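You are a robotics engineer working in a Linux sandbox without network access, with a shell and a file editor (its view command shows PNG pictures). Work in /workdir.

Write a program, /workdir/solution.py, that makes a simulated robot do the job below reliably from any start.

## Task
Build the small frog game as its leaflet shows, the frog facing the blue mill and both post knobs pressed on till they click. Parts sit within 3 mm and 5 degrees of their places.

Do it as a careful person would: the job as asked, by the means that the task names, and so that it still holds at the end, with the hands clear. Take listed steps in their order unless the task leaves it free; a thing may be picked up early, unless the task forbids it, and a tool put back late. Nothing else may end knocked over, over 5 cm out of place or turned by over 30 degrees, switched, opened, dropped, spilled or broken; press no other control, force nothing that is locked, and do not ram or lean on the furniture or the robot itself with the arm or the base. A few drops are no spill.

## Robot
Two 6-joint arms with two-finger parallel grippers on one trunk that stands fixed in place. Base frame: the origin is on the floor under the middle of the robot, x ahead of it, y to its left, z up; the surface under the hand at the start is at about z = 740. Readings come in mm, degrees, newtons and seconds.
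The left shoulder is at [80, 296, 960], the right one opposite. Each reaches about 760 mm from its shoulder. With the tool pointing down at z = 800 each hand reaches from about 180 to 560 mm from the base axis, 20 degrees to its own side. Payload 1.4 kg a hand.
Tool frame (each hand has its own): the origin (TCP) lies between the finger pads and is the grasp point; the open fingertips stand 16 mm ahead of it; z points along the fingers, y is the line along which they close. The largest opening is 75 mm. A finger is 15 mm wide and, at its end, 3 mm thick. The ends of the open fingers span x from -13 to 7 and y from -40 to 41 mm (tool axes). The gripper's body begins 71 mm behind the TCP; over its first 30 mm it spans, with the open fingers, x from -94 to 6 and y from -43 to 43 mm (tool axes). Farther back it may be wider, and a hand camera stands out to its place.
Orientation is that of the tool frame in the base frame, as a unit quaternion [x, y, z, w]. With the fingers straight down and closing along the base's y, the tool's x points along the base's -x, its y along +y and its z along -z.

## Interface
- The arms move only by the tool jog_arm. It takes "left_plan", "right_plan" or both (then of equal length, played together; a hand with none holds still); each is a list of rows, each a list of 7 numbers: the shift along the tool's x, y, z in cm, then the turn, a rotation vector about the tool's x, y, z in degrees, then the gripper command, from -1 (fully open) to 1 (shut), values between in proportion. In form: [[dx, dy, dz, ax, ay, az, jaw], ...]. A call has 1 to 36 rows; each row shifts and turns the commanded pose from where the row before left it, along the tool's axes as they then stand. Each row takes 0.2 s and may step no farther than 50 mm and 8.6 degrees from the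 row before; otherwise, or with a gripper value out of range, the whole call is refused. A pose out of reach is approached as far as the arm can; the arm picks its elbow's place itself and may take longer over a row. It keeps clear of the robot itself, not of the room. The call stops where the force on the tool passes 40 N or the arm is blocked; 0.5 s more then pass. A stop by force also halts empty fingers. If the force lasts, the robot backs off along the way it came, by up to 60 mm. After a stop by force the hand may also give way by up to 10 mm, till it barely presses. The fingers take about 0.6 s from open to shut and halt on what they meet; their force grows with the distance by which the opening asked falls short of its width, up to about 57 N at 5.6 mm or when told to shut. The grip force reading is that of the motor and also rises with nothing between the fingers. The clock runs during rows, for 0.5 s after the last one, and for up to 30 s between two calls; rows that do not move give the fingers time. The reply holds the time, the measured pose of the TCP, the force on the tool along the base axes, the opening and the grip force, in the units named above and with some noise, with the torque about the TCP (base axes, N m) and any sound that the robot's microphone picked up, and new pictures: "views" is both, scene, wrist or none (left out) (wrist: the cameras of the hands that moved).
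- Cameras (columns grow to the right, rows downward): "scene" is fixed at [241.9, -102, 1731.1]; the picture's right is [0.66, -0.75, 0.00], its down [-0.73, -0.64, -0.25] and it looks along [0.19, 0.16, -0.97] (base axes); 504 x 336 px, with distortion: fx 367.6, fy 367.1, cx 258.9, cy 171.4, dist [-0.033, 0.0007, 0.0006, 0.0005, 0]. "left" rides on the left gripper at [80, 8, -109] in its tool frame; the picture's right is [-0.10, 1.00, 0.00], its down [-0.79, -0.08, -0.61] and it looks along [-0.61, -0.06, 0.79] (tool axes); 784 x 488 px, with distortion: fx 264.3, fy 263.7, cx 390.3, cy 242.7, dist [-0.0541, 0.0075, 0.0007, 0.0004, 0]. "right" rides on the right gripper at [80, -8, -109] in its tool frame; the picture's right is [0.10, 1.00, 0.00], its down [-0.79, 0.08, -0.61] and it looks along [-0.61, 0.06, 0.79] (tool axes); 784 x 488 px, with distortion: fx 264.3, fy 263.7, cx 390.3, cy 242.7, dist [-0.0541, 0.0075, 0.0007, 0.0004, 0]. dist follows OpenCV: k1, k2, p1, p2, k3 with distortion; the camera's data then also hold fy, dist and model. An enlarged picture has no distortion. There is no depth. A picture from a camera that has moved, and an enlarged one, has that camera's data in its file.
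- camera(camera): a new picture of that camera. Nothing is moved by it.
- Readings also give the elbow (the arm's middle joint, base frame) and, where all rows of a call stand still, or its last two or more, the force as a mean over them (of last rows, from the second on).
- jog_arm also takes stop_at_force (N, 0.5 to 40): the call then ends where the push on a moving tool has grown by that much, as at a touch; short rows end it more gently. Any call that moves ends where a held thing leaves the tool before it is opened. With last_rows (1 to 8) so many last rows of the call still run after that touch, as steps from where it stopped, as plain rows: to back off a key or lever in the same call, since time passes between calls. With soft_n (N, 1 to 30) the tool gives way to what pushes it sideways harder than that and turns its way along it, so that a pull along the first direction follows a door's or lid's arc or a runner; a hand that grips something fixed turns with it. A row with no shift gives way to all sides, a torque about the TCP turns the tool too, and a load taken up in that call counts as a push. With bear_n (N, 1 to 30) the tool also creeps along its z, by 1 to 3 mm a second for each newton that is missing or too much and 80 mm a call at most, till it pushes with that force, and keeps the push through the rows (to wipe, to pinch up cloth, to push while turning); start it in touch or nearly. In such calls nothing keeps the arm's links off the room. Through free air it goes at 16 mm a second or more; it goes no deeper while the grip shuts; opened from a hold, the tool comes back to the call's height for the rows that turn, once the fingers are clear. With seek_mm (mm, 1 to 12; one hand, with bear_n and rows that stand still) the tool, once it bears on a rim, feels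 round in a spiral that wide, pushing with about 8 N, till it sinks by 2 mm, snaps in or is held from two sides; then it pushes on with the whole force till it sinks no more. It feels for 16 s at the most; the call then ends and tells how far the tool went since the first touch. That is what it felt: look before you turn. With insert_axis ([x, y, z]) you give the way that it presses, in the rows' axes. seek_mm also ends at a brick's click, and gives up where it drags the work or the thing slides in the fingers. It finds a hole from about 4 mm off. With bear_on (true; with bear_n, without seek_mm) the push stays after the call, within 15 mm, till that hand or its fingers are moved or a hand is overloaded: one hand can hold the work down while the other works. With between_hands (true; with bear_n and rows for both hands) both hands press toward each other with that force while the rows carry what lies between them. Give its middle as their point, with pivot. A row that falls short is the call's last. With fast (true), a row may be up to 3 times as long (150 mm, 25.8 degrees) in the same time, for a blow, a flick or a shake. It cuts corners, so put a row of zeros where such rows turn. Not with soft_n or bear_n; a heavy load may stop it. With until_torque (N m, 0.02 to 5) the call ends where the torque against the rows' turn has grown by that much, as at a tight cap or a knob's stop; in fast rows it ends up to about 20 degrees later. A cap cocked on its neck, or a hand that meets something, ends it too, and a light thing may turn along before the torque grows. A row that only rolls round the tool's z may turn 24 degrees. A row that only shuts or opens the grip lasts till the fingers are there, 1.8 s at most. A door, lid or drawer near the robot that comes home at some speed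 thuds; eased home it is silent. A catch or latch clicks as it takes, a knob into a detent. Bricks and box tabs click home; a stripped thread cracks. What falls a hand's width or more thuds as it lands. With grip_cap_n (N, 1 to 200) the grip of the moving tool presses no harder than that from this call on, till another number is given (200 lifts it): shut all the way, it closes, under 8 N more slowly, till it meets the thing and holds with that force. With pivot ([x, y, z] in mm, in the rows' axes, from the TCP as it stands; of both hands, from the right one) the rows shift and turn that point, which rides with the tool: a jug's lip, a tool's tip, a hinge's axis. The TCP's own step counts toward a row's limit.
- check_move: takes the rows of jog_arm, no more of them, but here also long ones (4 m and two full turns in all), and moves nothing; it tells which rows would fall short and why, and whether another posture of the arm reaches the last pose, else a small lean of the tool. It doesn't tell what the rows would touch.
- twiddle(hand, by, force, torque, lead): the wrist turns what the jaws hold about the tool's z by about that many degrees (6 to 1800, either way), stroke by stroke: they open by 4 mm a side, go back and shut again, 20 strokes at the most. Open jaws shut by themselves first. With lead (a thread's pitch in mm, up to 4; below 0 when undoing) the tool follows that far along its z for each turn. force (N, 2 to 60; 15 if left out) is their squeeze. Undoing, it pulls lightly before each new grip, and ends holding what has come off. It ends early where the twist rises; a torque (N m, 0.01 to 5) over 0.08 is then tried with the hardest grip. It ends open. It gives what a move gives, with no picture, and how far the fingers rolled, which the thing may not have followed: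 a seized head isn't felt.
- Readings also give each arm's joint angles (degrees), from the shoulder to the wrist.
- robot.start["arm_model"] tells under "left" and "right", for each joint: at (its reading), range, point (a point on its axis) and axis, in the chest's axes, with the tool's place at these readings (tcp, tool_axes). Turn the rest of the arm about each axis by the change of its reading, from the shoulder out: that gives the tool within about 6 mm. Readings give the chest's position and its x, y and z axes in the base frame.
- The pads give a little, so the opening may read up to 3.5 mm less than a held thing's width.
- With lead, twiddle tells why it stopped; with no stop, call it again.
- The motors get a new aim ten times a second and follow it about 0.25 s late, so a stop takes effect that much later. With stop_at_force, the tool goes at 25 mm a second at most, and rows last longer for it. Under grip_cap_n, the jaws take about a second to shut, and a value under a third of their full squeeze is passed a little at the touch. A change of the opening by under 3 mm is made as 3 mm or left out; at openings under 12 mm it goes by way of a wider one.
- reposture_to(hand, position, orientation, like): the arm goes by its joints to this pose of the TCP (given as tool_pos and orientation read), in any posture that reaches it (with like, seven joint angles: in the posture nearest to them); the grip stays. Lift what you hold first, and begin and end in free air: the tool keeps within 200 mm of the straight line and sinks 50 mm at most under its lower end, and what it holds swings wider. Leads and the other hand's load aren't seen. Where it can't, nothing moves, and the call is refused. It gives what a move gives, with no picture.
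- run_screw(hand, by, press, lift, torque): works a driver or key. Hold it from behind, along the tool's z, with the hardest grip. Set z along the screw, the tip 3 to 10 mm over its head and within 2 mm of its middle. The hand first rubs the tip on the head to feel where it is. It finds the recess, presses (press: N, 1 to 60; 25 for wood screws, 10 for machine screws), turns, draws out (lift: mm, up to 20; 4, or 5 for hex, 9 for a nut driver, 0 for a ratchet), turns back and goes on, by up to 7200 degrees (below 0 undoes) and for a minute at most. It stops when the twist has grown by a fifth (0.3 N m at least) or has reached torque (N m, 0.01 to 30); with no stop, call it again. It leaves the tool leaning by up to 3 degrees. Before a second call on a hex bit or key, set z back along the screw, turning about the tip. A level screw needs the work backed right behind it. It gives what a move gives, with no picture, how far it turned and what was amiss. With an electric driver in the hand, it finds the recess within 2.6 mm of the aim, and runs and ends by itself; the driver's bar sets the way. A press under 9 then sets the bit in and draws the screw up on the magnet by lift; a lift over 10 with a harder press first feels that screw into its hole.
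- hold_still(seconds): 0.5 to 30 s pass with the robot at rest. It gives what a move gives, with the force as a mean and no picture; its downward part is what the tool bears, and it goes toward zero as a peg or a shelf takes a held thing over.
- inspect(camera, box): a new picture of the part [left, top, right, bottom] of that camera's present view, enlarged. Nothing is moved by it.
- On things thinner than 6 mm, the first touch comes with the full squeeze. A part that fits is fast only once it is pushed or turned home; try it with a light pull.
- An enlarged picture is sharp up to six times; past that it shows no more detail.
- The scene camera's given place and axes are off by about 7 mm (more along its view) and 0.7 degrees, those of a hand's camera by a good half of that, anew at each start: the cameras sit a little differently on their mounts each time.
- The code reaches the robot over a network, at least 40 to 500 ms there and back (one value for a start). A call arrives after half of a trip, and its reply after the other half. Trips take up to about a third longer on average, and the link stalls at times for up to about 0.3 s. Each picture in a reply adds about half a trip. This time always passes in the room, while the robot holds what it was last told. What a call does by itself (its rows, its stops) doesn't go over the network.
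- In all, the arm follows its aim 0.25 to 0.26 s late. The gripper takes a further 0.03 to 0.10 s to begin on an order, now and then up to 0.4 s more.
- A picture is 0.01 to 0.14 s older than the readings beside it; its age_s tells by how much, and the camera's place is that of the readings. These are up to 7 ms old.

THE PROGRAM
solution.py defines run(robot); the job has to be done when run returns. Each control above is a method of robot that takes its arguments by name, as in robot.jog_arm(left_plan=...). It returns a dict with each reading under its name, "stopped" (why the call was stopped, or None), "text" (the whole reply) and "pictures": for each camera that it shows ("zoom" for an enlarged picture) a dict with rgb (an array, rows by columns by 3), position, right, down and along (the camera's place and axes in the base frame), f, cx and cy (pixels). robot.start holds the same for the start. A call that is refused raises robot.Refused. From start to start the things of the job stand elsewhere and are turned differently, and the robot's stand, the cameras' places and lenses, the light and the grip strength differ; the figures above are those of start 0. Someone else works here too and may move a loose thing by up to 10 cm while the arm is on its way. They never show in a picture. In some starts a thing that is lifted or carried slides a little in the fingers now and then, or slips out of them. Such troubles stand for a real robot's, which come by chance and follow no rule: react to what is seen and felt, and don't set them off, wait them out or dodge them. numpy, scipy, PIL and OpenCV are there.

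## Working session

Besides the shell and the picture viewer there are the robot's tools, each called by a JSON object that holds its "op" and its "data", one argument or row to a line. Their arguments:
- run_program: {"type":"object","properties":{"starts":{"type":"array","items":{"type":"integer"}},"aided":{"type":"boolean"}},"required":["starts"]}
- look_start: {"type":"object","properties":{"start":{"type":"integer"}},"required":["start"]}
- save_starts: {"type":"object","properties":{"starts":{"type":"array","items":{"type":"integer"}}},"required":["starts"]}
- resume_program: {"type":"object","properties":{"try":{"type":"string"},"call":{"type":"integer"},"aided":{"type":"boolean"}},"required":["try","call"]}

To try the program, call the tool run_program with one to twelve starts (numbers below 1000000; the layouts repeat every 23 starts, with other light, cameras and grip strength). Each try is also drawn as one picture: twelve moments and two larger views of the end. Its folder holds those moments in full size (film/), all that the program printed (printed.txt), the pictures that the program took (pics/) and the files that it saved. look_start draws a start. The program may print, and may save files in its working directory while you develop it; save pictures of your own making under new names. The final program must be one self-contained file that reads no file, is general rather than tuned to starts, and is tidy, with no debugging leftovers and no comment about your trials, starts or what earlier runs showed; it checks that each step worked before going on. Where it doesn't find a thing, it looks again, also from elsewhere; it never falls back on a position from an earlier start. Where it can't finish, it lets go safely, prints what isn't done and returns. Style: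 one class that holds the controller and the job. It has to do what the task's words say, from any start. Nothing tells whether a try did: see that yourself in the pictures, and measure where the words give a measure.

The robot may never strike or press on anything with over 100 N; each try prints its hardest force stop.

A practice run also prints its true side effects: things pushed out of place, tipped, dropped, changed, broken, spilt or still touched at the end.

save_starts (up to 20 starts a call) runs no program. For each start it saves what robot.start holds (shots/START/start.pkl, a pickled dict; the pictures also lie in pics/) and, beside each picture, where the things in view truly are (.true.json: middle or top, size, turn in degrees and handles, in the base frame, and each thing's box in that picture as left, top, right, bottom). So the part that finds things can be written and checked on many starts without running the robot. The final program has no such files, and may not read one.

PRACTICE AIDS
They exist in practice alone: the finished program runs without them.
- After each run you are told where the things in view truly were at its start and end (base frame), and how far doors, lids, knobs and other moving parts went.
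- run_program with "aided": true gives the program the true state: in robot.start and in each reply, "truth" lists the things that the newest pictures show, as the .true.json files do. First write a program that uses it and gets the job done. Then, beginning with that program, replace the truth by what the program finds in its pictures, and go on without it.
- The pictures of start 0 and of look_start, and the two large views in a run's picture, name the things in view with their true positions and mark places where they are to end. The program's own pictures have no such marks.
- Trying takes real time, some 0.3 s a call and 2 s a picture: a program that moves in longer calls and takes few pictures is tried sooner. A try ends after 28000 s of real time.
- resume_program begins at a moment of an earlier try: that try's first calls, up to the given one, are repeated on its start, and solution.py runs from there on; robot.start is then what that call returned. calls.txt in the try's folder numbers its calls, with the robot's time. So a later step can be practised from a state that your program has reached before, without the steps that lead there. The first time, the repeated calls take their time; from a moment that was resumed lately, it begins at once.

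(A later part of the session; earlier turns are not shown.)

```bash
cd /workdir && cat src/g_robot.py
```

```text
# ---------------------------------------------------------------- the controller and the job

FRICTION = np.array([0.17, 0.6, 0.4, 0.3, 0.4, 0.35])       # degrees by which a moving joint trails its aim
PARKED = {"left": np.array([12.0, -12, 100, 80, 0, 0]), "right": np.array([-12.0, -12, 100, 80, 0, 0])}
HOVER = 5.0         # mm over its first touch at which a part is lined up
REGRIP = 4.0        # what putting a part down and taking it anew costs in a plan
BODY = shape([block((-200, 115), (-370, 370), (0, 985), DARK)])


class Trouble(Exception):
    """A step did not work."""


class FrogGame:
    """Drives the two arms, keeps a map of the table and builds the game."""

    def __init__(self, robot):
        self.robot = robot
        self.random = np.random.default_rng(0)
        self.things = []
        self.base = None
        self.bare = None
        self.clicked = False
        self.sightings = []
        self.base_moves = []
        self.arms = {hand: Record(name=hand, errors=np.zeros(18), bias=np.zeros(6), sense=np.zeros(6), adrift=True,
                                  jaw=-1.0, held=None, grip=None, width=0.0, lookouts=None) for hand in HANDS}
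        self.note(robot.start)
        for arm in self.arms.values():
            view = make_view(robot.start["pictures"][arm.name])
            arm.other = self.arms[HANDS[arm.name == "left"]]
            arm.aim, arm.balance = arm.read, grey_balance(view, arm.read)
            arm.told_mount = arm.mount = inverse(arm.read) @ view.camera

    # ------------------------------------------------------------ moving

    def note(self, reply):
        """Takes the readings of a reply."""
        self.reply = reply
        for hand, arm in self.arms.items():
            if hand + "_tool_pos" in reply:
                arm.read = pose(reply[hand + "_tool_pos"], Rotation.from_quat(reply[hand + "_orientation"]).as_matrix())
                arm.joints, arm.gap = joints_for(hand, arm.read), reply[hand + "_finger_gap"]
                arm.force, arm.angles = np.array(reply[hand + "_ft_force"]), reply[hand + "_joint angles"]
                if arm.held:
                    arm.held.pose = self.tool(arm) @ arm.grip

    def tool(self, arm, joints=None):
        """The tool's true pose."""
        return true_tool(arm.name, arm.errors, arm.joints if joints is None else joints)

    def joints(self, arm, tools):
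        return readings_for(arm.name, arm.errors, tools)

    def play(self, arm, path, **options):
        """Leads the joints through the path, a row a step, aiming ahead by their friction. Tells whether it ran to its end."""
        turned_at, aims = arm.joints, []
        for joints in path:
            moving = np.abs(joints - turned_at) > 0.1
            arm.sense = np.where(moving, np.sign(joints - turned_at), arm.sense)
            turned_at = np.where(moving, joints, turned_at)
            aims.append(tool_at(arm.name, joints + arm.bias + arm.sense * FRICTION))
        rows = []
        for aim in aims:
            count = int(max(np.array(apart(arm.aim, aim)) / (48, 8.3))) + 1
            for goal in between(arm.aim, aim, np.arange(1, count + 1) / count):
                step, arm.aim = inverse(arm.aim) @ goal, goal
                rows.append([*(step[:3, 3] / 10).tolist(), *turn_of(step).tolist(), arm.jaw])
        for first in range(0, len(rows), 36):
            if not self.jog(arm, rows[first:first + 36], **options):
                return False
        return True

    def jog(self, arm, rows, **options):
        self.note(self.robot.jog_arm(**{arm.name + "_plan": rows}, **options))
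        self.clicked |= "click" in self.reply["text"]
        if self.reply["stopped"] or "out of reach" in self.reply["text"]:
            arm.aim, arm.adrift, arm.sense = arm.read, True, np.zeros(6)
            return False
        return True

    def anchor(self, arm):
        """After a stop the robot's aim is not known exactly: sets it anew, to where the arm stands."""
        if arm.adrift:
            try:
                aim = arm.read
                self.note(self.robot.reposture_to(hand=arm.name, position=aim[:3, 3].tolist(), like=list(arm.angles),
                                                  orientation=Rotation.from_matrix(aim[:3, :3]).as_quat().tolist()))
                arm.aim, arm.adrift, arm.sense = aim, False, np.zeros(6)
            except self.robot.Refused:
                pass

    def learn_bias(self, arm, wanted, rate):
        arm.bias = np.clip(arm.bias + rate * (wanted - arm.joints), -1.5, 1.5)

    def set_gap(self, arm, gap):
        arm.jaw = float(np.clip(1 - 2 * gap / WIDEST, -1, 1))
        self.jog(arm, [[0, 0, 0, 0, 0, 0, arm.jaw]] * 2)

    # ------------------------------------------------------------ keeping clear

    def others(self, thing):
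        return [other for other in self.things if other is not thing]

    def room(self, balls, things, beyond=16.0):
        """The least room between each set of balls (..., n, 4) and the things, the table and the trunk, up to beyond."""
        points, radii = balls[..., :3], balls[..., 3]
        room = np.minimum(points[..., 2] - TABLE, beyond + radii)
        low, high = points.reshape(-1, 3).min(0), points.reshape(-1, 3).max(0)
        for thing in things:
            middle, reach = carry(thing.pose, thing.model.middle), thing.model.radius + beyond + radii.max()
            if norm(middle - np.clip(middle, low, high)) < reach:
                inside = carry(inverse(thing.pose), points)
                near = (np.abs(inside - thing.model.middle) < (thing.model.high - thing.model.middle + beyond + radii[..., None])).all(-1)
                if near.any():
                    room[near] = np.minimum(room[near], distance_to(thing.model, inside[near]))
        room = np.minimum(room, norm(points - np.clip(points, BODY.low, BODY.high)))
        return (room - radii).min(-1)

    def room_on(self, arm, joints):
        """The least room round the arm and its load at each of these postures."""
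        load = carry(arm.grip, arm.held.model.skin[::2]) if arm.held else None
        return np.minimum(self.room(hand_at(self.tool(arm, joints), arm.gap, load), self.others(arm.held)),
                          room_between({arm.name: joints, arm.other.name: arm.other.joints}))

    def steps(self, arm, corners, length):
        """Postures along straight joint moves through the corners, so many mm (or a sixth as many degrees) apart."""
        fine = np.vstack([np.linspace(a, b, 40)[:-1] for a, b in zip(corners, corners[1:])] + [corners[-1]])
        tools = tool_at(arm.name, fine)
        far, angle = apart(tools[:-1], tools[1:])
        way = np.r_[0, np.cumsum(np.maximum(far, 6 * angle) + 1e-6)]
        marks = np.linspace(0, way[-1], int(way[-1] / length) + 2)
        return np.stack([np.interp(marks, way, column) for column in fine.T], 1), marks

    def route(self, arm, goal):
        """Corners of a short joint path to the goal that keeps clear of everything."""
        start = arm.joints
        ends = np.minimum(self.room_on(arm, np.array([start, goal])), 14) - 1.5

        def clear(corners):
            path, marks = self.steps(arm, corners, 9)
            needed = np.minimum(14, np.minimum(ends[0] + 0.12 * marks, ends[1] + 0.12 * (marks[-1] - marks)))
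            return (leeway(path) > min(0, *leeway(path[[0, -1]])) - 0.5).all() and all(
                (self.room_on(arm, path[k::4]) >= needed[k::4]).all() for k in range(min(4, len(path))))

        def above(joints, height):
            risen = self.joints(arm, raised(self.tool(arm, joints), height))
            return risen if leeway(risen) > 0 else joints + height * np.array([0, -0.2, 0.12, 0.04, 0, 0])

        heights = sorted(itertools.product((0, 30, 70, 120, 180), repeat=2), key=sum)
        options = [[start, above(start, a), above(goal, b), goal] for a, b in heights]
        for _ in range(150):
            a, b = self.random.uniform(10, 180, 2)
            wander = self.random.normal(size=(2, 6)) * (5, 4, 4, 5, 8, 10)
            options.append([start, above(start, a) + wander[0] * a / 120, above(goal, b) + wander[1] * b / 120, goal])
        for corners in options:
            if clear(corners):
                return corners
        return None

    def travel(self, arm, goal):
        """Takes the arm to these joint readings through free air."""
        self.anchor(arm)
        if room_between({arm.name: goal, arm.other.name: arm.other.joints}) < 25 and goal is not PARKED[arm.name]:
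            self.park(arm.other)
        corners = self.route(arm, goal)
        if corners is None:
            if goal is PARKED[arm.name] or not self.park(arm.other):
                raise Trouble("no clear way for the %s arm" % arm.name)
            return self.travel(arm, goal)
        path, _ = self.steps(arm, corners, 30 if arm.held else 40)
        path = np.vstack([path[:1] + (path[1] - path[0]) / 3, path[1:-1], path[-1:] + (path[-2] - path[-1]) / 4, path[-1:]])
        if not self.play(arm, path):
            raise Trouble("the %s arm was stopped on its way" % arm.name)
        self.learn_bias(arm, goal, 0.25)

    def park(self, arm):
        """Takes the arm out of the way; tells whether it had to move."""
        away = np.abs(arm.joints - PARKED[arm.name]).max() > 5
        if away:
            self.travel(arm, PARKED[arm.name])
        return away

    def glide(self, arm, goals, step=7.0, **options):
        """Takes the tool through the poses in straight lines, so many mm a row. Tells whether it was not stopped."""
        self.anchor(arm)
        tools = [self.tool(arm)]
        for goal in goals:
            count = int(max(np.array(apart(tools[-1], goal)) / (step, 2.5))) + 1
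            tools += list(between(tools[-1], goal, np.arange(1, count + 1) / count))
        path = self.joints(arm, np.array(tools[1:]))
        if leeway(path).min() < -1.5:
            raise Trouble("the %s arm does not reach" % arm.name)
        return self.play(arm, path, **options)

    def home_in(self, arm, goal, way, points, tolerance):
        """Brings the tool to the pose along the way, again and again till the points, in its frame, are in line with their places."""
        for attempt in range(4):
            if not self.glide(arm, [moved(goal, np.r_[-7 * way, 0, 0, 0]), goal], 5):
                raise Trouble("the %s hand was stopped" % arm.name)
            self.learn_bias(arm, self.joints(arm, goal), 0.6)
            misses = carry(self.tool(arm), points) - carry(goal, points)
            if norm(np.cross(misses, way)).max() < tolerance * (1 + attempt / 4) and np.abs(misses @ way).max() < 3:
                return

    def relax(self, arm):
        """Takes the arm's aim back to where it stands, so that it presses on nothing."""
        self.anchor(arm)
        arm.sense = np.zeros(6)
        self.play(arm, np.array([arm.joints]))

    # ------------------------------------------------------------ looking

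    def view_of(self, arm, picture):
        view = make_view(picture, arm.balance)
        view.arm, view.joints, view.sense = arm, joints_for(arm.name, view.camera @ inverse(arm.told_mount)), arm.sense
        view.camera = self.camera(arm, view.joints, view.sense)
        view.hand = [(gripper(round(arm.gap)), inverse(self.mount(arm)))]
        view.like = likeness(view.rgb)
        view.free = np.float32(1 - sheet(view, *view.hand[0], 3))
        return view

    def mount(self, arm, errors=None):
        return arm.mount @ moved(np.eye(4), (arm.errors if errors is None else errors)[12:])

    def camera(self, arm, joints, sense=0, errors=None):
        """The camera's true pose. The gears' play leaves a link a little behind its motor."""
        errors = arm.errors if errors is None else errors
        return true_tool(arm.name, errors, joints - sense * PLAY) @ self.mount(arm, errors)

    def see(self, arm):
        arm.view = self.view_of(arm, self.robot.camera(camera=arm.name)["pictures"][arm.name])
        return arm.view

    def zoom(self, arm, point, radius):
        """An enlarged picture of a ball round the point."""
        inside = carry(inverse(self.camera(arm, arm.joints)), point)
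        wide = arm.view
        half = np.clip(radius * wide.focal[0] * norm(inside) / max(inside[2], 30) ** 2, 41, 240) * wide.size / wide.size[1]
        middle = np.clip(project(wide, inside), half, wide.size - half)
        box = [int(value) for value in (*(middle - half), *(middle + half))]
        return self.view_of(arm, self.robot.inspect(camera=arm.name, box=box)["pictures"]["zoom"])

    def sight(self, view, but=None):
        """The view, its camera's pose and all that may hide something in it."""
        others = [(model, view.camera @ at) for model, at in view.hand]
        return view, view.camera, others + [(t.model, t.pose) for t in self.things if t is not but]

    def calibrate_mount(self, arm):
        """Finds the camera's place on the hand from the open fingers' outline."""
        self.see(arm)
        model = shape(fingers(arm.gap, FINGER[:3]))
        sights = [(self.zoom(arm, carry(self.tool(arm), (0, 0, -10)), 48), arm.mount, [])]
        starts = [pose((x, y, x * 0.7)) for x in (-7, 0, 7) for y in (-7, 0, 7)]
        rough = max((fit(model, start, sights, 10, (10, 0.4), 500) for start in starts), key=lambda result: result.share)
        if rough.share > 0.25:
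            arm.mount = inverse(fit(model, pose(rough.pose[:3, 3]), sights, 3, (8, 0.4), 900).pose) @ arm.mount

    def explain(self, moves):
        """The arms' errors and the base's places that best explain its sightings, if it was moved before these of them."""
        columns = {key: np.array([vars(s)[key] for s in self.sightings]) for key in vars(self.sightings[0])}
        sightings = Record(**columns, place=np.searchsorted(moves, np.arange(len(self.sightings)), "right"))
        groups = [(arm, rows_of(sightings, sightings.hand == hand)) for hand, arm in self.arms.items() if hand in sightings.hand]
        doubt = np.r_[[1, 1, 1, 2.5, 2.5, 2.5], [12, 5, 5, 0.6, 1.2, 0.5], [1, 1, 1, 0.4, 0.4, 0.4]]
        middle, split = pose(60 * Z), 18 * len(groups)

        def bases(values):
            places = values[split:].reshape(-1, 3)
            return pose(np.c_[places[:, :2], np.full(len(places), TABLE)], turn(places[:, 2:] * Z))

        def misses(values):
            out = []
            for (arm, group), errors in zip(groups, values[:split].reshape(-1, 18)):
                seen = self.camera(arm, group.joints, group.sense, errors) @ group.seen
                out += [(offset(bases(values)[group.place] @ middle, seen @ middle) / np.repeat((0.6, 0.15), 3)).ravel(), errors / doubt]
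            return np.concatenate(out)

        firsts = [self.camera(self.arms[s.hand], s.joints) @ s.seen for s in (self.sightings[k] for k in [0, *moves])]
        start = np.r_[np.ravel([arm.errors for arm, _ in groups]), np.ravel([(*at[:2, 3], heading(at)) for at in firsts])]
        solution = least_squares(misses, start, loss="soft_l1", f_scale=2.0, x_scale="jac", max_nfev=14)
        return Record(moves=moves, cost=solution.cost + 30 * len(moves), base=bases(solution.x)[-1],
                      errors=list(zip([arm for arm, _ in groups], solution.x[:split].reshape(-1, 18))))

    def calibrate(self, view):
        """Uses the base in this view to calibrate the arms, allowing for its having been moved."""
        at = self.find_base(view)
        if at is None:
            return
        self.base = self.base or self.add("base", at)
        self.sightings.append(Record(hand=view.arm.name, joints=view.joints, sense=view.sense, seen=inverse(view.camera) @ at))
        stories = [self.base_moves]
        if self.base_moves:
            stories.append(self.base_moves[:-1])
        if apart(at, self.base.pose)[0] > 6:
            stories.append(self.base_moves + [len(self.sightings) - 1])
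        best = min(map(self.explain, stories), key=lambda story: story.cost)
        for arm, errors in best.errors:
            arm.errors = errors
        self.base_moves, self.base.pose = best.moves, best.base
        self.misfit = best.cost  # DEV

    def move_base(self, at):
        for thing in self.things:
            if thing.seat is not None:
                thing.pose = at @ inverse(self.base.pose) @ thing.pose
        self.base.pose = at

    def add(self, kind, at):
        self.things.append(Record(kind=kind, model=KIT[kind], pose=at, seat=None))
        return self.things[-1]

    def find_base(self, view):
        """The base's pose as this view has it, or None."""
        model, sights = KIT["base"], [(view, view.camera, [o for o in self.sight(view, self.base)[2]])]
        results = []
        for start in ([self.base.pose] if self.base else []) + [None]:
            for at in [start] if start is not None else standing_poses(model, [view], [], 4):
                results += [fit(model, guess, sights, 20) for guess in (at, shifted_to_match(view, model, at, 30))]
            best = max(results, key=lambda result: result.score * result.share)
            if best.share > 0.42 and best.points > 120:
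                return fit(model, best.pose, sights, 4, count=1500).pose
        return None

    def lookouts(self, arm):
        """Postures high over the table from which the camera looks down."""
        if arm.lookouts is None:
            joints = self.random.uniform((-65, -15, 20, 5, -45, -110), (65, 65, 125, 98, 45, 110), (60000, 6))
            tools = tool_at(arm.name, joints)
            points = carry(tools, [(0, 62, -68), (0, -62, -68), (-94, 62, -68), (-94, -62, -68), (0, 41, 16), (0, -41, 16), (95, 0, -110)])
            lowest = points[..., 2].min(1)
            good = (lowest > TABLE + 185) & (lowest < TABLE + 290) & (tools[:, 2, 2] < -0.65)
            good &= (points[..., 0].min(1) > 150) & (points[..., 0].max(1) < 650) & (np.abs(points[..., 1]).max(1) < 480)
            arm.lookouts = joints[good][:1500]
        return arm.lookouts

    def seen_from(self, arm, joints, points):
        """How well each point shows from each posture, from 0 to 1, and the directions in which it is seen."""
        cameras = self.camera(arm, joints)
        inside = carry(inverse(cameras), points)
        pixels = project(arm.view, inside)
        free = sample(cv2.erode(arm.view.free, np.ones((25, 25), np.uint8)), pixels) * within(arm.view, pixels, 35) * (inside[..., 2] > 80)
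        ways = unit(points - cameras[:, None, :3, 3])
        return free * ramp(norm(inside), 560, 300) * ramp(-ways[..., 2], 0.45, 0.8), ways

    def tour(self, points, times, weights=1.0, most=8, arms=None):
        """Moves from lookout to lookout till each point has been seen so many times, from different sides.

        At each it yields the arm and how well each point shows from there.
        """
        lacking, earlier = np.full(len(points), float(times)), []
        for _ in range(most):
            best = None
            for arm in arms or self.arms.values():
                joints = self.lookouts(arm)
                quality, ways = self.seen_from(arm, joints, points)
                gains = np.minimum(quality, lacking)
                for old_quality, old_ways in earlier:
                    gains *= 1 - np.minimum(2 * old_quality, 0.9) * ramp((ways * old_ways).sum(-1), 0.85, 0.97)
                gains = (gains * weights).sum(1) * (1 - 0.002 * np.abs(joints - arm.joints).max(1))
                for k in np.argsort(-gains)[:25]:
                    eye = self.camera(arm, joints[k])[:3, 3]
                    shown = ~np.any([hidden(t.model, carry(inverse(t.pose), eye), carry(inverse(t.pose), points))
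                                     for t in self.things if t.model.radius > 80 and t.pose[2, 2] > 0.9] + [quality[k] == 0], 0)
                    gain = gains[k] * (quality[k] * lacking * shown).sum() / max((quality[k] * lacking).sum(), 1e-6)
                    if best is None or gain > best[0]:
                        best = gain, arm, joints[k], quality[k] * shown, ways[k]
            gain, arm, joints, quality, ways = best
            if gain < 0.15:
                return
            self.travel(arm, joints)
            useful = quality * (lacking > 0.1)
            lacking = np.maximum(lacking - np.minimum(2 * quality, 1), 0)
            earlier.append((quality, ways))
            yield arm, useful

    def survey(self):
        """Calibrates both arms on the base and returns wide views of the whole table."""
        views = []
        grid = table_grid(50).reshape(-1, 3)
        for arm in self.arms.values():
            self.travel(arm, PARKED[arm.name] + (0, 10, -10, -15, 0, 0))
            self.calibrate_mount(arm)
        for arm in self.arms.values():
            self.park(arm.other)
            side = grid[(grid[:, 0] > 180) & (grid[:, 0] < 720) & (np.abs(grid[:, 1] - SHOULDER[arm.name][1] * 0.6) < 290)]
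            for _ in self.tour(side, 3, most=6, arms=[arm]):
                views.append(self.see(arm))
                self.calibrate(views[-1])
            if self.base is None:
                continue
            corners = carry(self.base.pose, [(x, y, DECK + 35) for x in (-70, 70) for y in (-70, 50)])
            for _ in self.tour(corners, 7, most=7, arms=[arm]):
                views.append(self.see(arm))
                self.calibrate(views[-1])
                if sum(s.hand == arm.name for s in self.sightings) >= 7:
                    break
        if self.base is None:
            raise Trouble("the base is not in sight")
        for view in views:
            view.camera = self.camera(view.arm, view.joints, view.sense)
        return views
```

```bash
cd /workdir && cat src/h_map.py src/i_plan.py
```

```text
    # ------------------------------------------------------------ the map of the table

    def loose(self, kind):
        return [thing for thing in self.things if thing.kind == kind and thing.seat is None]

    def missing(self):
        """The kinds of the parts that are not on the map, each as often as it is lacking."""
        return [kind for k, kind in enumerate(ORDER) if ORDER[:k + 1].count(kind) > sum(t.kind == kind for t in self.things)]

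    def find_standing(self, model, views):
        """The pose in which the views show a large thing standing on the table, or None."""
        sights = [self.sight(view) for view in views]
        starts = standing_poses(model, views, [(self.base.model, self.base.pose)], 3)
        best = max((fit(model, start, sights, 10, count=300) for start in starts), key=lambda result: result.share * result.score)
        return levelled(best.pose) if best.share > 0.28 else None

    def find_boards(self, views):
        """Finds the boards' holder and what stands in each of its slots."""
        holder = self.find_standing(BOARDS, views)
        if holder is not None:
            boards = [self.add(kind, holder @ slot) for slot, kind in zip(SLOTS, ("side board", "side board", "back board"))]
            self.add("board holder", holder)
            for board in boards:
                sights = [self.sight(view, board) for view in views]
                results = [fit(board.model, board.pose @ half, sights, 4, (2, 1), 300) for half in HALF_TURN]
                board.pose = max(results, key=lambda result: result.score).pose

    def spots_of(self, kinds, views):
        """Where the views show the colours of these parts, on the table or on the base: the likeliest places first."""
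        def over_base(points):
            return (np.abs(carry(inverse(self.base.pose), points)[..., :2]) < self.base.model.high[:2]).all(-1)

        spots = []
        for colour in sorted({KIT[kind].colour_of for kind in kinds}):
            covers = [(t.model, t.pose) for t in self.things if t.model.colour_of == colour or t.model.high[2] > 60]
            alike = [(shape([p]), t.pose) for t in self.things for p in t.model.pieces if p.colour == colour or t is self.base and p.colour == WOOD]
            found = colour_spots(views, colour, covers, 0, lambda points: ~over_base(points))
            found += [(point, 0.6 * strength) for point, strength in colour_spots(views, colour, alike, DECK, over_base)]
            found = [(point, strength * ramp(min(norm(point - at) for at in SHOULDER.values()), 760, 660)
                      * ramp(norm(point - self.base.pose[:3, 3]), 620, 380)) for point, strength in found]
            found.sort(key=lambda spot: -spot[1])
            wanted = sum(KIT[kind].colour_of == colour for kind in kinds)
            spots += [Record(colour=colour, point=point, rank=k - wanted, views=[]) for k, (point, strength) in enumerate(found) if strength > 0.12]
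        return spots

    def find_parts(self, views):
        """Looks closely at the spots where the views may show the missing parts, and maps those that it recognises."""
        spots = self.spots_of(self.missing(), views)
        for ranks in (range(-9, 0), range(0, 2), range(2, 5)):
            sizes = {KIT[kind].colour_of: max(44, 1.1 * KIT[kind].radius) for kind in sorted(self.missing(), key=lambda kind: KIT[kind].radius)}
            batch = [spot for spot in spots if spot.rank in ranks and spot.colour in sizes]
            if not batch:
                continue
            for arm, quality in self.tour(np.array([spot.point for spot in batch]), 2):
                for spot in itertools.compress(batch, quality > 0.15):
                    spot.views.append(self.zoom(arm, spot.point, sizes[spot.colour] + 4))
            results = []
            for spot in batch:
                sights = [self.sight(view) for view in spot.views[-3:]]
                covers = [(t.model, t.pose) for t in self.things if t.model.colour_of == spot.colour]
                blobs = [blob for blob in (blob_at(sight, spot.colour, spot.point, sizes[spot.colour], covers) for sight in sights) if blob.mask.any()]
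                kinds = [kind for kind in dict.fromkeys(ORDER) if KIT[kind].colour_of == spot.colour and KIT[kind].radius < sizes[spot.colour]]
                if blobs:
                    results.append(max(((recognise(KIT[kind], spot.point, blobs, sights, self.things), kind) for kind in kinds), key=lambda pair: pair[0].merit))
            for result, kind in sorted(results, key=lambda pair: -pair[0].merit):
                middle = carry(result.pose, KIT[kind].middle)
                print("spot", kind, round(result.merit, 2), middle.round())  # DEV
                if kind in self.missing() and result.merit > 0.22 and all(
                        norm(middle - carry(t.pose, t.model.middle)) > 15 for t in self.things if t.kind == kind):
                    self.add(kind, settled(KIT[kind], result.pose))

    def take_stock(self, views):
        """Maps the holders and all parts, and the bare table between them."""
        self.find_boards(views)
        for kind in ("rail", "peg holder"):
            at = self.find_standing(KIT[kind], views)
            if at is not None:
                self.add(kind, at)
        self.find_parts(views)
        self.bare = bare_table(views, self.things)

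    def search(self, near):
        """Looks anew for the missing parts: round the point, then all over the table."""
        grid = table_grid(45).reshape(-1, 3)
        grid = grid[(grid[:, 0] > 180) & (grid[:, 0] < 700) & (np.abs(grid[:, 1]) < 450)]
        for points, most in ((grid[norm(grid[:, :2] - near[:2]) < 150], 4), (grid, 9)):
            views = [self.see(arm) for arm, _ in self.tour(points, 3, most=most)]
            self.check_map(views)
            self.find_parts(views)
            if not self.missing():
                return

    def check_map(self, views):
        """Follows the base and the holders if they have been moved, and forgets the parts that are no longer in their places."""
        if not any(self.base_in(view) is not None for view in sorted(views, key=self.base_shows, reverse=True)[:3]):
            return
        for thing in list(self.things):
            sights = [self.sight(view, thing) for view in views]
            if thing is self.base or thing.seat is not None or thing.kind == "board holder" or any(arm.held is thing for arm in self.arms.values()):
                continue
            result = fit(thing.model, thing.pose, sights, 5, (3, 3), 300)
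            if result.points > 60 and result.share < 0.2:
                self.things = self.others(thing)
                at = self.find_standing(thing.model, views) if hasattr(thing.model, "slices") else None
                if at is not None:
                    self.add(thing.kind, at)

    def base_shows(self, view):
        """How many points of the base's outline the view should show."""
        return len(visible_outline(view, self.base.model, inverse(view.camera) @ self.base.pose, view.hand, 200).points)

    def base_in(self, view):
        """The base's pose as this view has it, or None. The map follows it if it has been moved."""
        at = self.find_base(view)
        if at is not None and max(np.array(apart(self.base.pose, levelled(at))) / (3, 1.2)) > 1:
            print("base moved", offset(self.base.pose, at))  # DEV
            self.move_base(levelled(at))
        return at
    # ------------------------------------------------------------ planning

    def strain(self, arm, model, grips, at, lift, world, care=1.0):
        """What each grip costs with the part at that pose, for the arm's posture and for want of room.

        Of the poses that look the same the best is taken; these are returned too. care scales the least margins.
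        """
        tools = (at @ model.same)[:, None] @ grips.pose
        costs = ease(arm.name, arm.errors, tools, lift, 2.5 * care)
        for width in np.unique(grips.width):
            rooms, wide = np.where(np.isfinite(costs) & (grips.width == width), 99.0, -99.0), opening_for(width)
            for rise, back, gap in ((0, 0, wide), (0, 0, width), (0, 0.5, wide), (0, 1, wide), (min(lift / 2, 16), 0, width), (lift, 0, width)):
                good = rooms > 2 * care - 0.5
                if good.any():
                    balls = hand_at(raised(tools[good], rise) @ pose(back * BACK[:3, 3]), gap)
                    rooms[good] = np.minimum(rooms[good], self.room(balls, world, 7))
            good = rooms > 2 * care - 0.5
            if good.any():
                between_arms = room_between({arm.name: joints_for(arm.name, tools[good]), arm.other.name: PARKED[arm.other.name]})
                rooms[good] = np.minimum(rooms[good], np.nan_to_num(between_arms, nan=99) - 10)
            costs += np.where(grips.width != width, 0, np.where(rooms > 2 * care - 0.5, 3 * ramp(rooms, 6.5, 1.5) ** 2, np.inf))
        return costs.min(0), at @ model.same[costs.argmin(0)]

    def takes(self, thing, world):
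        """The grips worth trying on the part, what taking it with each costs each arm, and the part's poses that go with them."""
        def judged(grips):
            costs, poses = zip(*(self.strain(arm, thing.model, grips, thing.pose, self.rise(thing), world) for arm in self.arms.values()))
            return Record(**vars(grips), take=np.stack(costs, 1) + grips.cost[:, None], start=np.stack(poses, 1))

        grips = judged(grips_of(thing.kind))
        if grips.take.min() > 3 and thing.model.radius < 50:
            askew = judged(grips_of(thing.kind, True))
            askew.take += 1
            grips = joined(grips, rows_of(askew, np.unique(np.argsort(askew.take, 0)[:20])))
        return grips

    def built_up_to(self, kind):
        """Stand-ins for the parts that will be on the base before this kind."""
        return [Record(model=KIT[earlier], pose=self.base.pose @ seat)
                for earlier in set(ORDER[:ORDER.index(kind)]) for seat in KIT[earlier].seats]

    def free_seats(self, kind):
        return [k for k in range(len(KIT[kind].seats)) if not any(t.kind == kind and t.seat == k for t in self.things)]

    def resting_places(self, thing, world, count=260):
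        """Poses in which the part could be put on the bare table, with what each costs."""
        model, grid = thing.model, table_grid(4.0)
        inland = ndimage.distance_transform_edt(self.bare) * 4
        rests = [(spin(rest), cost) for rest, cost in model.rests if cost < 5]
        cells = np.argwhere(inland > 12)
        poses, costs = [], []
        for cell in cells[self.random.integers(len(cells), size=12 * count)] if len(cells) else []:
            rest, cost = rests[self.random.integers(len(rests))]
            at = spin(self.random.uniform(0, 360) * Z) @ rest @ pose(-model.middle)
            poses.append(pose(grid[tuple(cell)] - carry(at, model.corners)[:, 2].min() * Z) @ at)
            costs.append(cost)
        poses = np.reshape(poses, (-1, 4, 4))
        points = carry(poses, model.skin[::len(model.skin) // 80 + 1])
        cells = np.clip((points[..., :2] - grid[0, 0, :2]) / 4, 0, np.array(inland.shape) - 1).astype(int)
        rooms = np.full(len(poses), 40.0)
        for other in world:
            rooms = np.minimum(rooms, distance_to(other.model, carry(inverse(other.pose), points)).min(-1))
        good = np.flatnonzero((rooms > 14) & (inland[cells[..., 0], cells[..., 1]].min(-1) > 4))[:count]
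        return poses[good], np.array(costs)[good] + 1.5 * ramp(rooms[good], 40, 14)

    def plan(self, thing, aside=False, coming=()):
        """The first move of the cheapest way to take the part to a seat, directly or by way of the table; None if there is none.

        With aside, the part is put on the table in any case, clear of what is coming. A part in a hand starts from there.
        """
        model, arms, seats = thing.model, list(self.arms.values()), self.free_seats(thing.kind)
        later = self.others(thing) + self.built_up_to(thing.kind) + list(coming)
        base = next((other.pose for other in coming if other.model is self.base.model), self.base.pose)
        holder = next((arm for arm in arms if arm.held is thing), None)
        if holder:
            grips = joined(grips_of(thing.kind), Record(pose=[inverse(holder.grip)], width=[holder.width], depth=[0], cost=[0], square=[True]))
            grips.take, grips.start = np.full((len(grips.cost), 2), np.inf), np.zeros((len(grips.cost), 2, 4, 4))
            grips.take[-1, arms.index(holder)] = 0
        else:
            grips = self.takes(thing, self.others(thing))
        take = grips.take.T

        def strains(at, lift, world):
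            found = [self.strain(arm, model, grips, at, lift, world) for arm in arms]
            if holder:
                costs, poses = found[arms.index(holder)]
                costs[-1:], poses[-1:] = self.strain(holder, model, rows_of(grips, [-1]), at, lift, world, 0.2)
            return [np.array(column) for column in zip(*found)]

        def move(a, g, cost, goal, seat):
            return Record(thing=thing, arm=arms[a], grip=rows_of(grips, g), start=grips.start[g, a], cost=cost, goal=goal, seat=seat)

        at_base = [other for other in later if other is not self.base or base is self.base.pose]
        seat_costs, seat_poses = map(np.array, zip(*(strains(base @ model.seats[k], model.lift + HOVER + 3, at_base) for k in seats)))
        put = np.where(grips.square, seat_costs.min(0), np.inf)
        a, g = np.unravel_index((take + put).argmin(), take.shape)
        k = seat_costs[:, a, g].argmin()
        best = None if aside or np.isinf((take + put)[a, g]) else move(a, g, (take + put)[a, g], inverse(base) @ seat_poses[k, a, g], seats[k])
        if best and best.cost < REGRIP or np.isinf(take.min()) or np.isinf(put.min()) and not (holder or aside):
            return best
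        places, place_costs = self.resting_places(thing, later)
        lowest = hand_balls(40)[ConvexHull(hand_balls(40)[:, :3]).vertices]
        holds = np.full((len(places),) + take.shape, np.inf)
        for same in model.same[::len(model.same) // 9 + 1]:
            tools = (places @ same)[:, None] @ grips.pose
            high = (tools[..., 2, :3] @ lowest[:, :3].T - lowest[:, 3]).min(-1) + tools[..., 2, 3] > TABLE
            for a, arm in enumerate(arms):
                holds[:, a][high] = np.minimum(holds[:, a][high], ease(arm.name, arm.errors, tools[high], 30) + 0.3)
        checked, again = {}, np.where(grips.square & (grips.depth > 0), grips.cost, np.inf)
        for _ in range(min(40, len(places))):
            stops = holds + (REGRIP + place_costs)[:, None, None] / 2
            left = (stops + again + put).min((1, 2))
            for _ in range(2):
                left = (stops + again + np.minimum(put, (stops + left[:, None, None]).min(0))).min((1, 2))
            totals = take + stops + np.minimum(left, 50 if holder or aside else np.inf)[:, None, None]
            i, a, g = np.unravel_index(totals.argmin(), totals.shape)
            if totals[i, a, g] >= (best.cost if best else np.inf):
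                break
            if i in checked:
                return move(a, g, totals[i, a, g], checked[i][a, g], None)
            holds[i], checked[i] = strains(places[i], 30, later)
        return best

    def rise(self, thing):
        """How far the part has to be lifted to come free."""
        over_base = (np.abs(carry(inverse(self.base.pose) @ thing.pose, thing.model.middle)[:2]) < self.base.model.high[:2]).all()
        return max(30, thing.model.lift + 12 if over_base else 0)

    def shut_in(self, kind):
        """A later part that would be hard to get at once this kind is on the base, or None."""
        coming = [Record(model=KIT[kind], pose=self.base.pose @ seat) for seat in KIT[kind].seats]
        for thing in self.things:
            if thing.kind in ORDER and thing.kind != kind and thing.seat is None and norm(thing.pose[:2, 3] - self.base.pose[:2, 3]) < 260:
                before, after = (self.takes(thing, self.others(thing) + more).take.min() for more in ([], coming))
                if after > before + 1.5:
                    return thing
        return None
```

```bash
cd /workdir && cat src/j_hands.py dev/hooks.py dev/e5.py dev/lib.py
```

```text
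    # ------------------------------------------------------------ taking and putting

    def approach(self, arm, goal):
        """Goes to where the goal can be looked at from a safe distance, and follows the base if it has been moved.

        Returns the view from there.
        """
        self.park(arm.other)
        inward = unit((SHOULDER[arm.name] - goal[:3, 3]) * (1, 1, 0))
        stands = self.joints(arm, np.array([pose(up * Z + back * inward) @ goal for up, back in (
            (70, 15), (70, 45), (45, 10), (45, 35), (70, 80), (25, 5), (25, 25), (10, 10))]))
        stands = stands[leeway(stands) > 2]
        stands = stands[self.room_on(arm, stands) > 9] if len(stands) else stands
        self.travel(arm, stands[0] if len(stands) else self.joints(arm, goal))
        view, before = self.see(arm), self.base.pose
        if self.base_shows(view) > 60:
            self.base_in(view)
        if max(np.array(apart(before, self.base.pose)) / (8, 4)) > 1:
            raise Trouble("the base has been moved")
        return view

    def close_views(self, arm, thing):
        """Views that show the part well from where the arm stands."""
        if thing.model.radius < 50:
            return [self.zoom(arm, carry(thing.pose, thing.model.middle), thing.model.radius + 12)]
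        return [self.see(arm)]

    def confirm(self, thing, views, slack):
        """Refines the part's pose on the views. A part that is not there is taken off the map."""
        sights = [self.sight(view, thing) for view in views]
        starts = [thing.pose] + ([shifted_to_match(views[-1], thing.model, thing.pose, slack * views[-1].focal[0] / 150)] if slack > 6 else [])
        result = max((fit(thing.model, start, sights, slack, (6, 4), 800, True) for start in starts), key=lambda result: result.score)
        print("confirm", thing.kind, round(result.share, 2), result.points, offset(thing.pose, result.pose))  # DEV
        if result.share < 0.22 and result.points > 30:
            self.things = self.others(thing)
            self.lost_at = thing.pose[:3, 3]
            raise Trouble("the %s is not where it was" % thing.kind)
        before, thing.pose = thing.pose, result.pose
        if max(np.array(apart(*(at @ pose(thing.model.middle) for at in (before, thing.pose)))) / (10, 10)) > 1:
            raise Trouble("the %s has been moved" % thing.kind)

    def pick(self, move):
        """Grips the part and lifts it free."""
        arm, thing, grip = move.arm, move.thing, move.grip
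        thing.pose = move.start
        self.park(arm.other)
        self.set_gap(arm, opening_for(grip.width))
        views = [self.approach(arm, thing.pose @ grip.pose @ BACK)]
        self.confirm(thing, views, 9)
        self.travel(arm, self.joints(arm, thing.pose @ grip.pose @ BACK))
        self.confirm(thing, views + self.close_views(arm, thing), 4)
        goal = thing.pose @ grip.pose
        self.home_in(arm, goal @ pose(-16 * Z), goal[:3, 2], [0 * Z], 2.0)
        for _ in range(3):
            if not self.glide(arm, [goal], 5):
                raise Trouble("the %s hand was stopped at the %s" % (arm.name, thing.kind))
            miss = apart(self.tool(arm), goal)[0]
            self.learn_bias(arm, self.joints(arm, goal), 0.6)
            if miss < 1.8:
                break
        at = inverse(self.tool(arm)) @ thing.pose
        self.set_gap(arm, 0)
        print("gripped", thing.kind, grip.width, arm.gap, round(miss, 1))  # DEV
        if arm.gap < 3 or grip.square and abs(arm.gap + 1 - grip.width) > 7:
            raise Trouble("the fingers did not close on the %s as they should" % thing.kind)
        rise = self.rise(thing)
        arm.held, arm.grip, arm.width, thing.seat = thing, at, max(arm.gap + 2, grip.width * grip.square), None
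        if not self.glide(arm, [raised(self.tool(arm), rise)]):
            raise Trouble("the %s does not come free" % thing.kind)
        self.check_grip(arm, [at, inverse(grip.pose)])

    def check_grip(self, arm, guesses, views=None):
        """Measures how the part lies in the hand, starting from these guesses."""
        thing, model, tool = arm.held, arm.held.model, self.tool(arm)
        if arm.gap < min(arm.width - 8, 3.5):
            self.things, self.lost_at, arm.held = self.others(thing), tool[:3, 3], None
            raise Trouble("the %s has slipped out of the fingers" % thing.kind)
        sights = [self.sight(view, thing) for view in views or self.close_views(arm, thing)]
        axes = block_diag(tool[:3, :3], tool[:3, :3])
        doubt = axes @ np.diag(np.array([2.5, 1.2, 2.5, 2.5, 4, 2.5]) ** -2) @ axes.T
        result = max((fit(model, tool @ guess, sights, 4, doubt, 900, True) for guess in guesses), key=lambda result: result.score)
        if result.share < 0.4:
            slid = [tool @ pose((x, 0, z), turn(a * Y)) @ guesses[0] for x, z, a in
                    ((0, 0, -28), (0, 0, -12), (0, 0, 12), (0, 0, 28), (-7, 0, 0), (7, 0, 0), (0, 7, 0))]
            rough = max((fit(model, start, sights, 8, (8, 15), 400, True) for start in slid), key=lambda result: result.score)
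            rough = fit(model, rough.pose, sights, 2, doubt, 900, True)
            result = rough if rough.score > 1.25 * result.score else result
        print("in hand", thing.kind, round(result.share, 2), result.points, offset(arm.grip, inverse(tool) @ result.pose))  # DEV
        arm.grip, thing.pose = inverse(tool) @ result.pose, result.pose

    def lower(self, arm, goal, height, step=3.0):
        """Aims the held part at so many mm over its goal; tells how high over it it has come."""
        self.glide(arm, [raised(goal, height) @ inverse(arm.grip)], step)
        return carry(arm.held.pose, arm.held.model.middle)[2] - carry(goal, arm.held.model.middle)[2]

    def let_go(self, arm):
        """Opens the fingers where the part stands and backs off from it."""
        self.relax(arm)
        thing, arm.held = arm.held, None
        self.set_gap(arm, opening_for(arm.width))
        self.glide(arm, [self.tool(arm) @ BACK])
        return thing

    def set_down(self, move):
        """Puts the held part on the table."""
        arm, goal = move.arm, move.goal
        self.approach(arm, raised(goal, 25) @ inverse(arm.grip))
        self.travel(arm, self.joints(arm, raised(goal, 25) @ inverse(arm.grip)))
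        self.check_grip(arm, [arm.grip])
        self.home_in(arm, raised(goal, 8) @ inverse(arm.grip), -Z, carry(arm.grip, arm.held.model.corners), 2.0)
        for height in (-4, -8, -12):
            if self.lower(arm, goal, height) > height + 4.5:
                break
        thing = self.let_go(arm)
        self.confirm(thing, self.close_views(arm, thing), 7)
        thing.pose = settled(thing.model, thing.pose)

    def sight_seat(self, arm, seat):
        """The base's pose as the camera has it from here, most exactly near the seat. Also measures the grip anew."""
        thing, wide = arm.held, self.see(arm)
        close = self.close_views(arm, thing) if thing.model.radius < 50 else []
        self.check_grip(arm, [arm.grip], close or [wide])
        at = self.base_in(wide)
        if at is None:
            raise Trouble("the base is not in sight")
        return fit(self.base.model, at, [self.sight(view, self.base) for view in [wide] + close], 2, (3, 1), 1500, True).pose

    def seat(self, move):
        """Lines the held part up over its seat and lowers it into it."""
        arm, thing, model = move.arm, move.thing, move.thing.model

        def hover():
            return raised(base @ move.goal, model.lift + HOVER) @ inverse(arm.grip)

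        base = self.base.pose
        self.approach(arm, raised(hover(), 3))
        self.check_grip(arm, [arm.grip])
        base = self.base.pose
        self.travel(arm, self.joints(arm, raised(hover(), 3)))
        feet = model.corners[carry(move.goal, model.corners)[:, 2] < carry(move.goal, model.corners)[:, 2].min() + 14]
        for attempt in range(4):
            for _ in range(3):
                base = self.sight_seat(arm, move.goal)
                misses = norm((carry(thing.pose, feet) - carry(base @ move.goal, feet))[:, :2]).max()
                print("hover", thing.kind, offset(base @ move.goal, thing.pose), round(misses, 2))  # DEV
                if misses > 0.7:
                    self.home_in(arm, hover(), -Z, carry(arm.grip, feet), 0.7)
                if misses < 3:
                    break
            goal = base @ move.goal
            height = self.lower(arm, goal, model.lift - 9, 2.0)
            print("entered", round(height, 1), offset(goal, thing.pose), arm.force)  # DEV
            if height < model.lift - 3:
                for aim in (-3, -8):
                    height = self.lower(arm, goal, aim, 4.0)
                    print("lowered", round(height, 1), offset(goal, thing.pose), arm.force)  # DEV
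                    if height < 1.2:
                        break
                if thing.kind == "knob":
                    height = self.press(arm, goal)
                if height < 2:
                    self.let_go(arm)
                    thing.pose, thing.seat = self.base.pose @ move.goal, move.seat
                    return self.check_seat(arm, thing)
            self.glide(arm, [raised(hover(), 3)])
        raise Trouble("the %s does not go into its place" % thing.kind)

    def press(self, arm, goal):
        """Presses the held knob on till it clicks; tells how high over its seat it then is."""
        self.clicked = False
        for aim in range(-8, -40, -5):
            height = self.lower(arm, goal, aim)
            print("press", aim, round(height, 1), offset(goal, arm.held.pose), arm.force, self.reply["text"][-150:])  # DEV
            if self.clicked or arm.adrift:
                break
        return 0.0 if self.clicked else height

    def check_seat(self, arm, thing):
        """Makes sure by sight that the part sits in its place."""
        wide = self.see(arm)
        views = [wide] + (self.close_views(arm, thing) if thing.model.radius < 50 else [])
        base = self.base_in(wide)
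        base = self.base.pose if base is None else base
        wanted = base @ inverse(self.base.pose) @ thing.pose
        result = fit(thing.model, wanted, [self.sight(view, thing) for view in views[-1:]], 4, (3, 4), 900, True)
        middle = pose(thing.model.middle)
        print("seated", thing.kind, round(result.share, 2), result.points, offset(wanted @ middle, result.pose @ middle))  # DEV

    def pull_base(self, shift):
        """Hooks the shut fingertips into a round hole of the deck and draws the base by the shift."""
        hole = max((carry(self.base.pose, (x, y, DECK)) for x, y in ROUND_HOLES), key=lambda point: point @ shift)
        tools = pose(hole - 8 * Z, TURNS[TURNS[:, 2, 2] < -0.85]) @ pose(-15.5 * Z)
        options = []
        for arm in self.arms.values():
            costs = sum(ease(arm.name, arm.errors, pose(k * shift) @ tools, 40) for k in (0, 1)) + 8 * tools[:, 2, 2]
            good = np.flatnonzero(np.isfinite(costs))
            if len(good):
                rooms = np.minimum(*(self.room(hand_at(pose(k * shift + 18 * Z) @ tools[good], 0), world)
                                     for k, world in ((0, self.things), (1, self.others(self.base)))))
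                options += [(cost, arm.name, k) for cost, k, room in zip(costs[good], good, rooms) if room > 7]
        if not options:
            raise Trouble("no hand can get hold of the base")
        _, hand, k = min(options)
        arm, hook = self.arms[hand], inverse(self.base.pose) @ tools[k]
        self.park(arm.other)
        self.set_gap(arm, 0)
        self.approach(arm, raised(self.base.pose @ hook, 30))
        self.travel(arm, self.joints(arm, raised(self.base.pose @ hook, 30)))
        start = self.base_in(self.see(arm))
        if start is None:
            raise Trouble("the base is not in sight")
        self.home_in(arm, start @ hook, -Z, [0 * Z], 4)
        origin, length, way = self.tool(arm)[:3, 3], norm(shift) + 7, unit(shift)
        aim = length
        for _ in range(3):
            self.glide(arm, [pose(aim * way) @ start @ hook], 5)
            short = length - (self.tool(arm)[:3, 3] - origin) @ way
            print("pull", aim, short, arm.force)  # DEV
            if short < 3 or arm.adrift:
                break
            aim += short
        self.glide(arm, [pose(-5 * way) @ self.tool(arm), pose(50 * Z - 5 * way) @ self.tool(arm)])
        self.move_base(pose(shift) @ self.base.pose)
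        self.base_in(self.see(arm))
import pickle, time, os, traceback
np.set_printoptions(precision=1,suppress=True,linewidth=200,legacy='1.25')
_mv=make_view
def make_view(p,b=np.ones(3)):
    v=_mv(p,b); v.raw=p['rgb']; return v
def pack(v): return {**{k:x for k,x in vars(v).items() if k not in('like','arm','hand','rgb','free')},'arm':v.arm.name,'balance':v.arm.balance,'mount':inverse(v.hand[0][1]),'gap':v.gap}
class Logged:
    def __init__(s,r): s.r=r; s.start=r.start; s.Refused=r.Refused; s.log=[]; s.g=None
    def __getattr__(s,name):
        def call(**k):
            out=getattr(s.r,name)(**k); s.log.append((name,k,{a:b for a,b in out.items() if a!='pictures'},s.g and {h:a.aim for h,a in s.g.arms.items()})); return out
        return call
def describe(p): return '(%.0f %.0f %.0f y%.0f t%.0f)'%(*p[:3,3],np.degrees(np.arctan2(p[1,0],p[0,0])),np.degrees(np.arccos(np.clip(p[2,2],-1,1))))
class Dev(FrogGame):
    shots=[]
    def view_of(s,arm,picture):
        v=FrogGame.view_of(s,arm,picture); v.gap=arm.gap
        s.shots.append(dict(pack(v),call=len(s.robot.log),things=[(t.kind,t.pose) for t in s.things],held=arm.held and arm.held.kind)); return v
    def save(s):
        d={k:v for k,v in vars(s).items() if k not in('robot','reply','sightings','arms','things','base')}
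        d['things']=[{k:v for k,v in vars(t).items() if k!='model'} for t in s.things]
        d['arms']={h:{k:v for k,v in vars(a).items() if k not in('other','view','held')} for h,a in s.arms.items()}
        pickle.dump(d,open('state_%03d.pkl'%len(s.robot.log),'wb'))
    def load(s,path,see=True):
        d=pickle.load(open(path,'rb'))
        for h,a in d.pop('arms').items(): vars(s.arms[h]).update(a)
        s.things=[Record(model=KIT[t['kind']],**t) for t in d.pop('things')]; s.base=[t for t in s.things if t.kind=='base'][0]; vars(s).update(d)
        if see:
            for a in s.arms.values(): s.see(a)
    def pick(s,m):
        s.save(); T=m.start@m.grip.pose
        print('== call %d t=%.0f cpu=%.0f PICK %s %s w%.0f d%.0f sq%d c%.1f tilt %.0f from %s to %s'%(len(s.robot.log),s.reply['clock'],time.process_time(),m.thing.kind,m.arm.name,m.grip.width,m.grip.depth,m.grip.square,m.cost,np.degrees(np.arccos(-T[2,2])),describe(m.start),m.seat if m.seat is not None else describe(m.goal)))
        FrogGame.pick(s,m)
    def take_stock(s,views):
        print('survey',len(views),len(s.sightings),round(s.misfit),s.base_moves,s.reply['clock']); FrogGame.take_stock(s,views); print('stock',' '.join(t.kind+describe(t.pose@pose(t.model.middle)) for t in s.things),'missing',s.missing()); s.save()
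def dev_run(robot,job):
    L=Logged(robot); g=L.g=Dev(L)
    try: job(g)
    except Exception as e: print("EXC",repr(e),[(f.name,f.lineno) for f in traceback.extract_tb(e.__traceback__)][2:])
    finally:
        print('end call %d t=%.0f cpu=%.0f'%(len(L.log),g.reply.get('clock',0),time.process_time()))
        pickle.dump((robot.start,L.log),open('log.pkl','wb')); pickle.dump(g.shots,open('shots.pkl','wb'))
def job(g):
    g.take_stock(g.survey())
    for kind in ORDER:
        for _ in range(3):
            move=min((m for m in map(g.plan,g.loose(kind)) if m),key=lambda m:m.cost)
            g.pick(move); move=g.plan(move.thing)
            if move.seat is None: g.set_down(move)
            else: g.seat(move); break
    for a in g.arms.values(): g.park(a)
def run(robot): dev_run(robot,job)
import sys,glob,pickle,json,time,os
os.chdir('/workdir'); sys.path.insert(0,'/workdir')
for f in sorted(glob.glob('src/*.py')):
    if not os.path.basename(f)[0]>'g': exec(compile(open(f).read(),f,'exec'))
if glob.glob('src/h*.py'): exec(compile('\n\n'.join(open(f).read() for f in sorted(glob.glob('src/[g-z]*.py'))),'robot','exec'))
np.set_printoptions(precision=2, suppress=True, linewidth=190)
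def overlay(view,items,hand=[]):
    im=np.clip(view.rgb,0,255).astype(np.uint8).copy()
    for m,at in items:
        l=visible_outline(view,m,at,[(a,b) for a,b in items if b is not at]+hand,1500); u=project(view,l.points)
        for (x,y),k in zip(u,l.kind): cv2.circle(im,(int(x*16),int(y*16)),8,[(0,255,255),(255,255,255),(255,128,255)][k],-1,cv2.LINE_AA,4)
    return im
def tiles(ims,cols,size,name='pics/b.png'):
    ims=[cv2.resize(np.uint8(np.clip(i,0,255)),size,interpolation=cv2.INTER_AREA) for i in ims]
    while len(ims)%cols: ims.append(ims[0]*0)
    cv2.imwrite(name,np.vstack([np.hstack(ims[k:k+cols]) for k in range(0,len(ims),cols)])[...,::-1])
def load_survey(path):
    D=pickle.load(open(path+'/survey.pkl','rb')); st=pickle.load(open(path+'/log.pkl','rb'))[0]; bal={}
    for h in HANDS: bal[h]=grey_balance(make_view(st['pictures'][h]),pose(st[h+'_tool_pos'],Rotation.from_quat(st[h+'_orientation']).as_matrix()))
    def un(d):
        v=Record(**d); v.rgb=make_view(dict(st['pictures']['left'],rgb=d['rgb']),bal[d['arm']]).rgb; v.like=likeness(v.rgb); v.hand=[(gripper(75),inverse(d['mount']))]; v.free=np.float32(1-sheet(v,*v.hand[0],3)); return v
    D['views']=[un(d) for d in D['views']]; D['zooms']=[(k,un(d)) for k,d in D['zooms']]; D['start']=st; return D
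PAL=np.array([(0,255,0),(255,0,0),(255,255,0),(0,0,255),(255,255,255),(110,60,20)])
def unpack(d):
    v=Record(**d); v.rgb=make_view(dict(rgb=d['raw'],right=X,down=Y,along=Z,f=1,cx=0,cy=0,position=0*Z),d['balance']).rgb; v.like=likeness(v.rgb)
    v.hand=[(gripper(round(d['gap'])),inverse(d['mount']))]; v.free=np.float32(1-sheet(v,*v.hand[0],3)); return v
def shots(run): return pickle.load(open(glob.glob(f'runs/{run}*')[0]+'/shots.pkl','rb'))
def log(run): return pickle.load(open(glob.glob(f'runs/{run}*')[0]+'/log.pkl','rb'))
def drawn(d,things=None,label=True):
    v=unpack(d); im=overlay(v,[(KIT[k],inverse(v.camera)@p) for k,p in (d['things'] if things is None else things)],v.hand)
    if label: cv2.putText(im,str(d['call']),(8,40),0,1.3,(255,255,255),3)
    return im
def replay(run,upto=99):
    st,L=log(run); S=shots(run); g=FrogGame(Record(start=st)); V=[]
    for d in [d for d in S if d['dist'] is not None][2:upto]:
        v=unpack(d); a=v.arm=g.arms[d['arm']]; a.view=v
        if not any(w.arm is a for w in V): a.mount=d['mount']
        v.camera=g.camera(a,v.joints,v.sense); V.append(v); yield g,v
def desc(p): return '(%.1f %.1f %.1f y%.1f t%.1f)'%(*p[:3,3],np.degrees(np.arctan2(p[1,0],p[0,0])),np.degrees(np.arccos(np.clip(p[2,2],-1,1))))
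```

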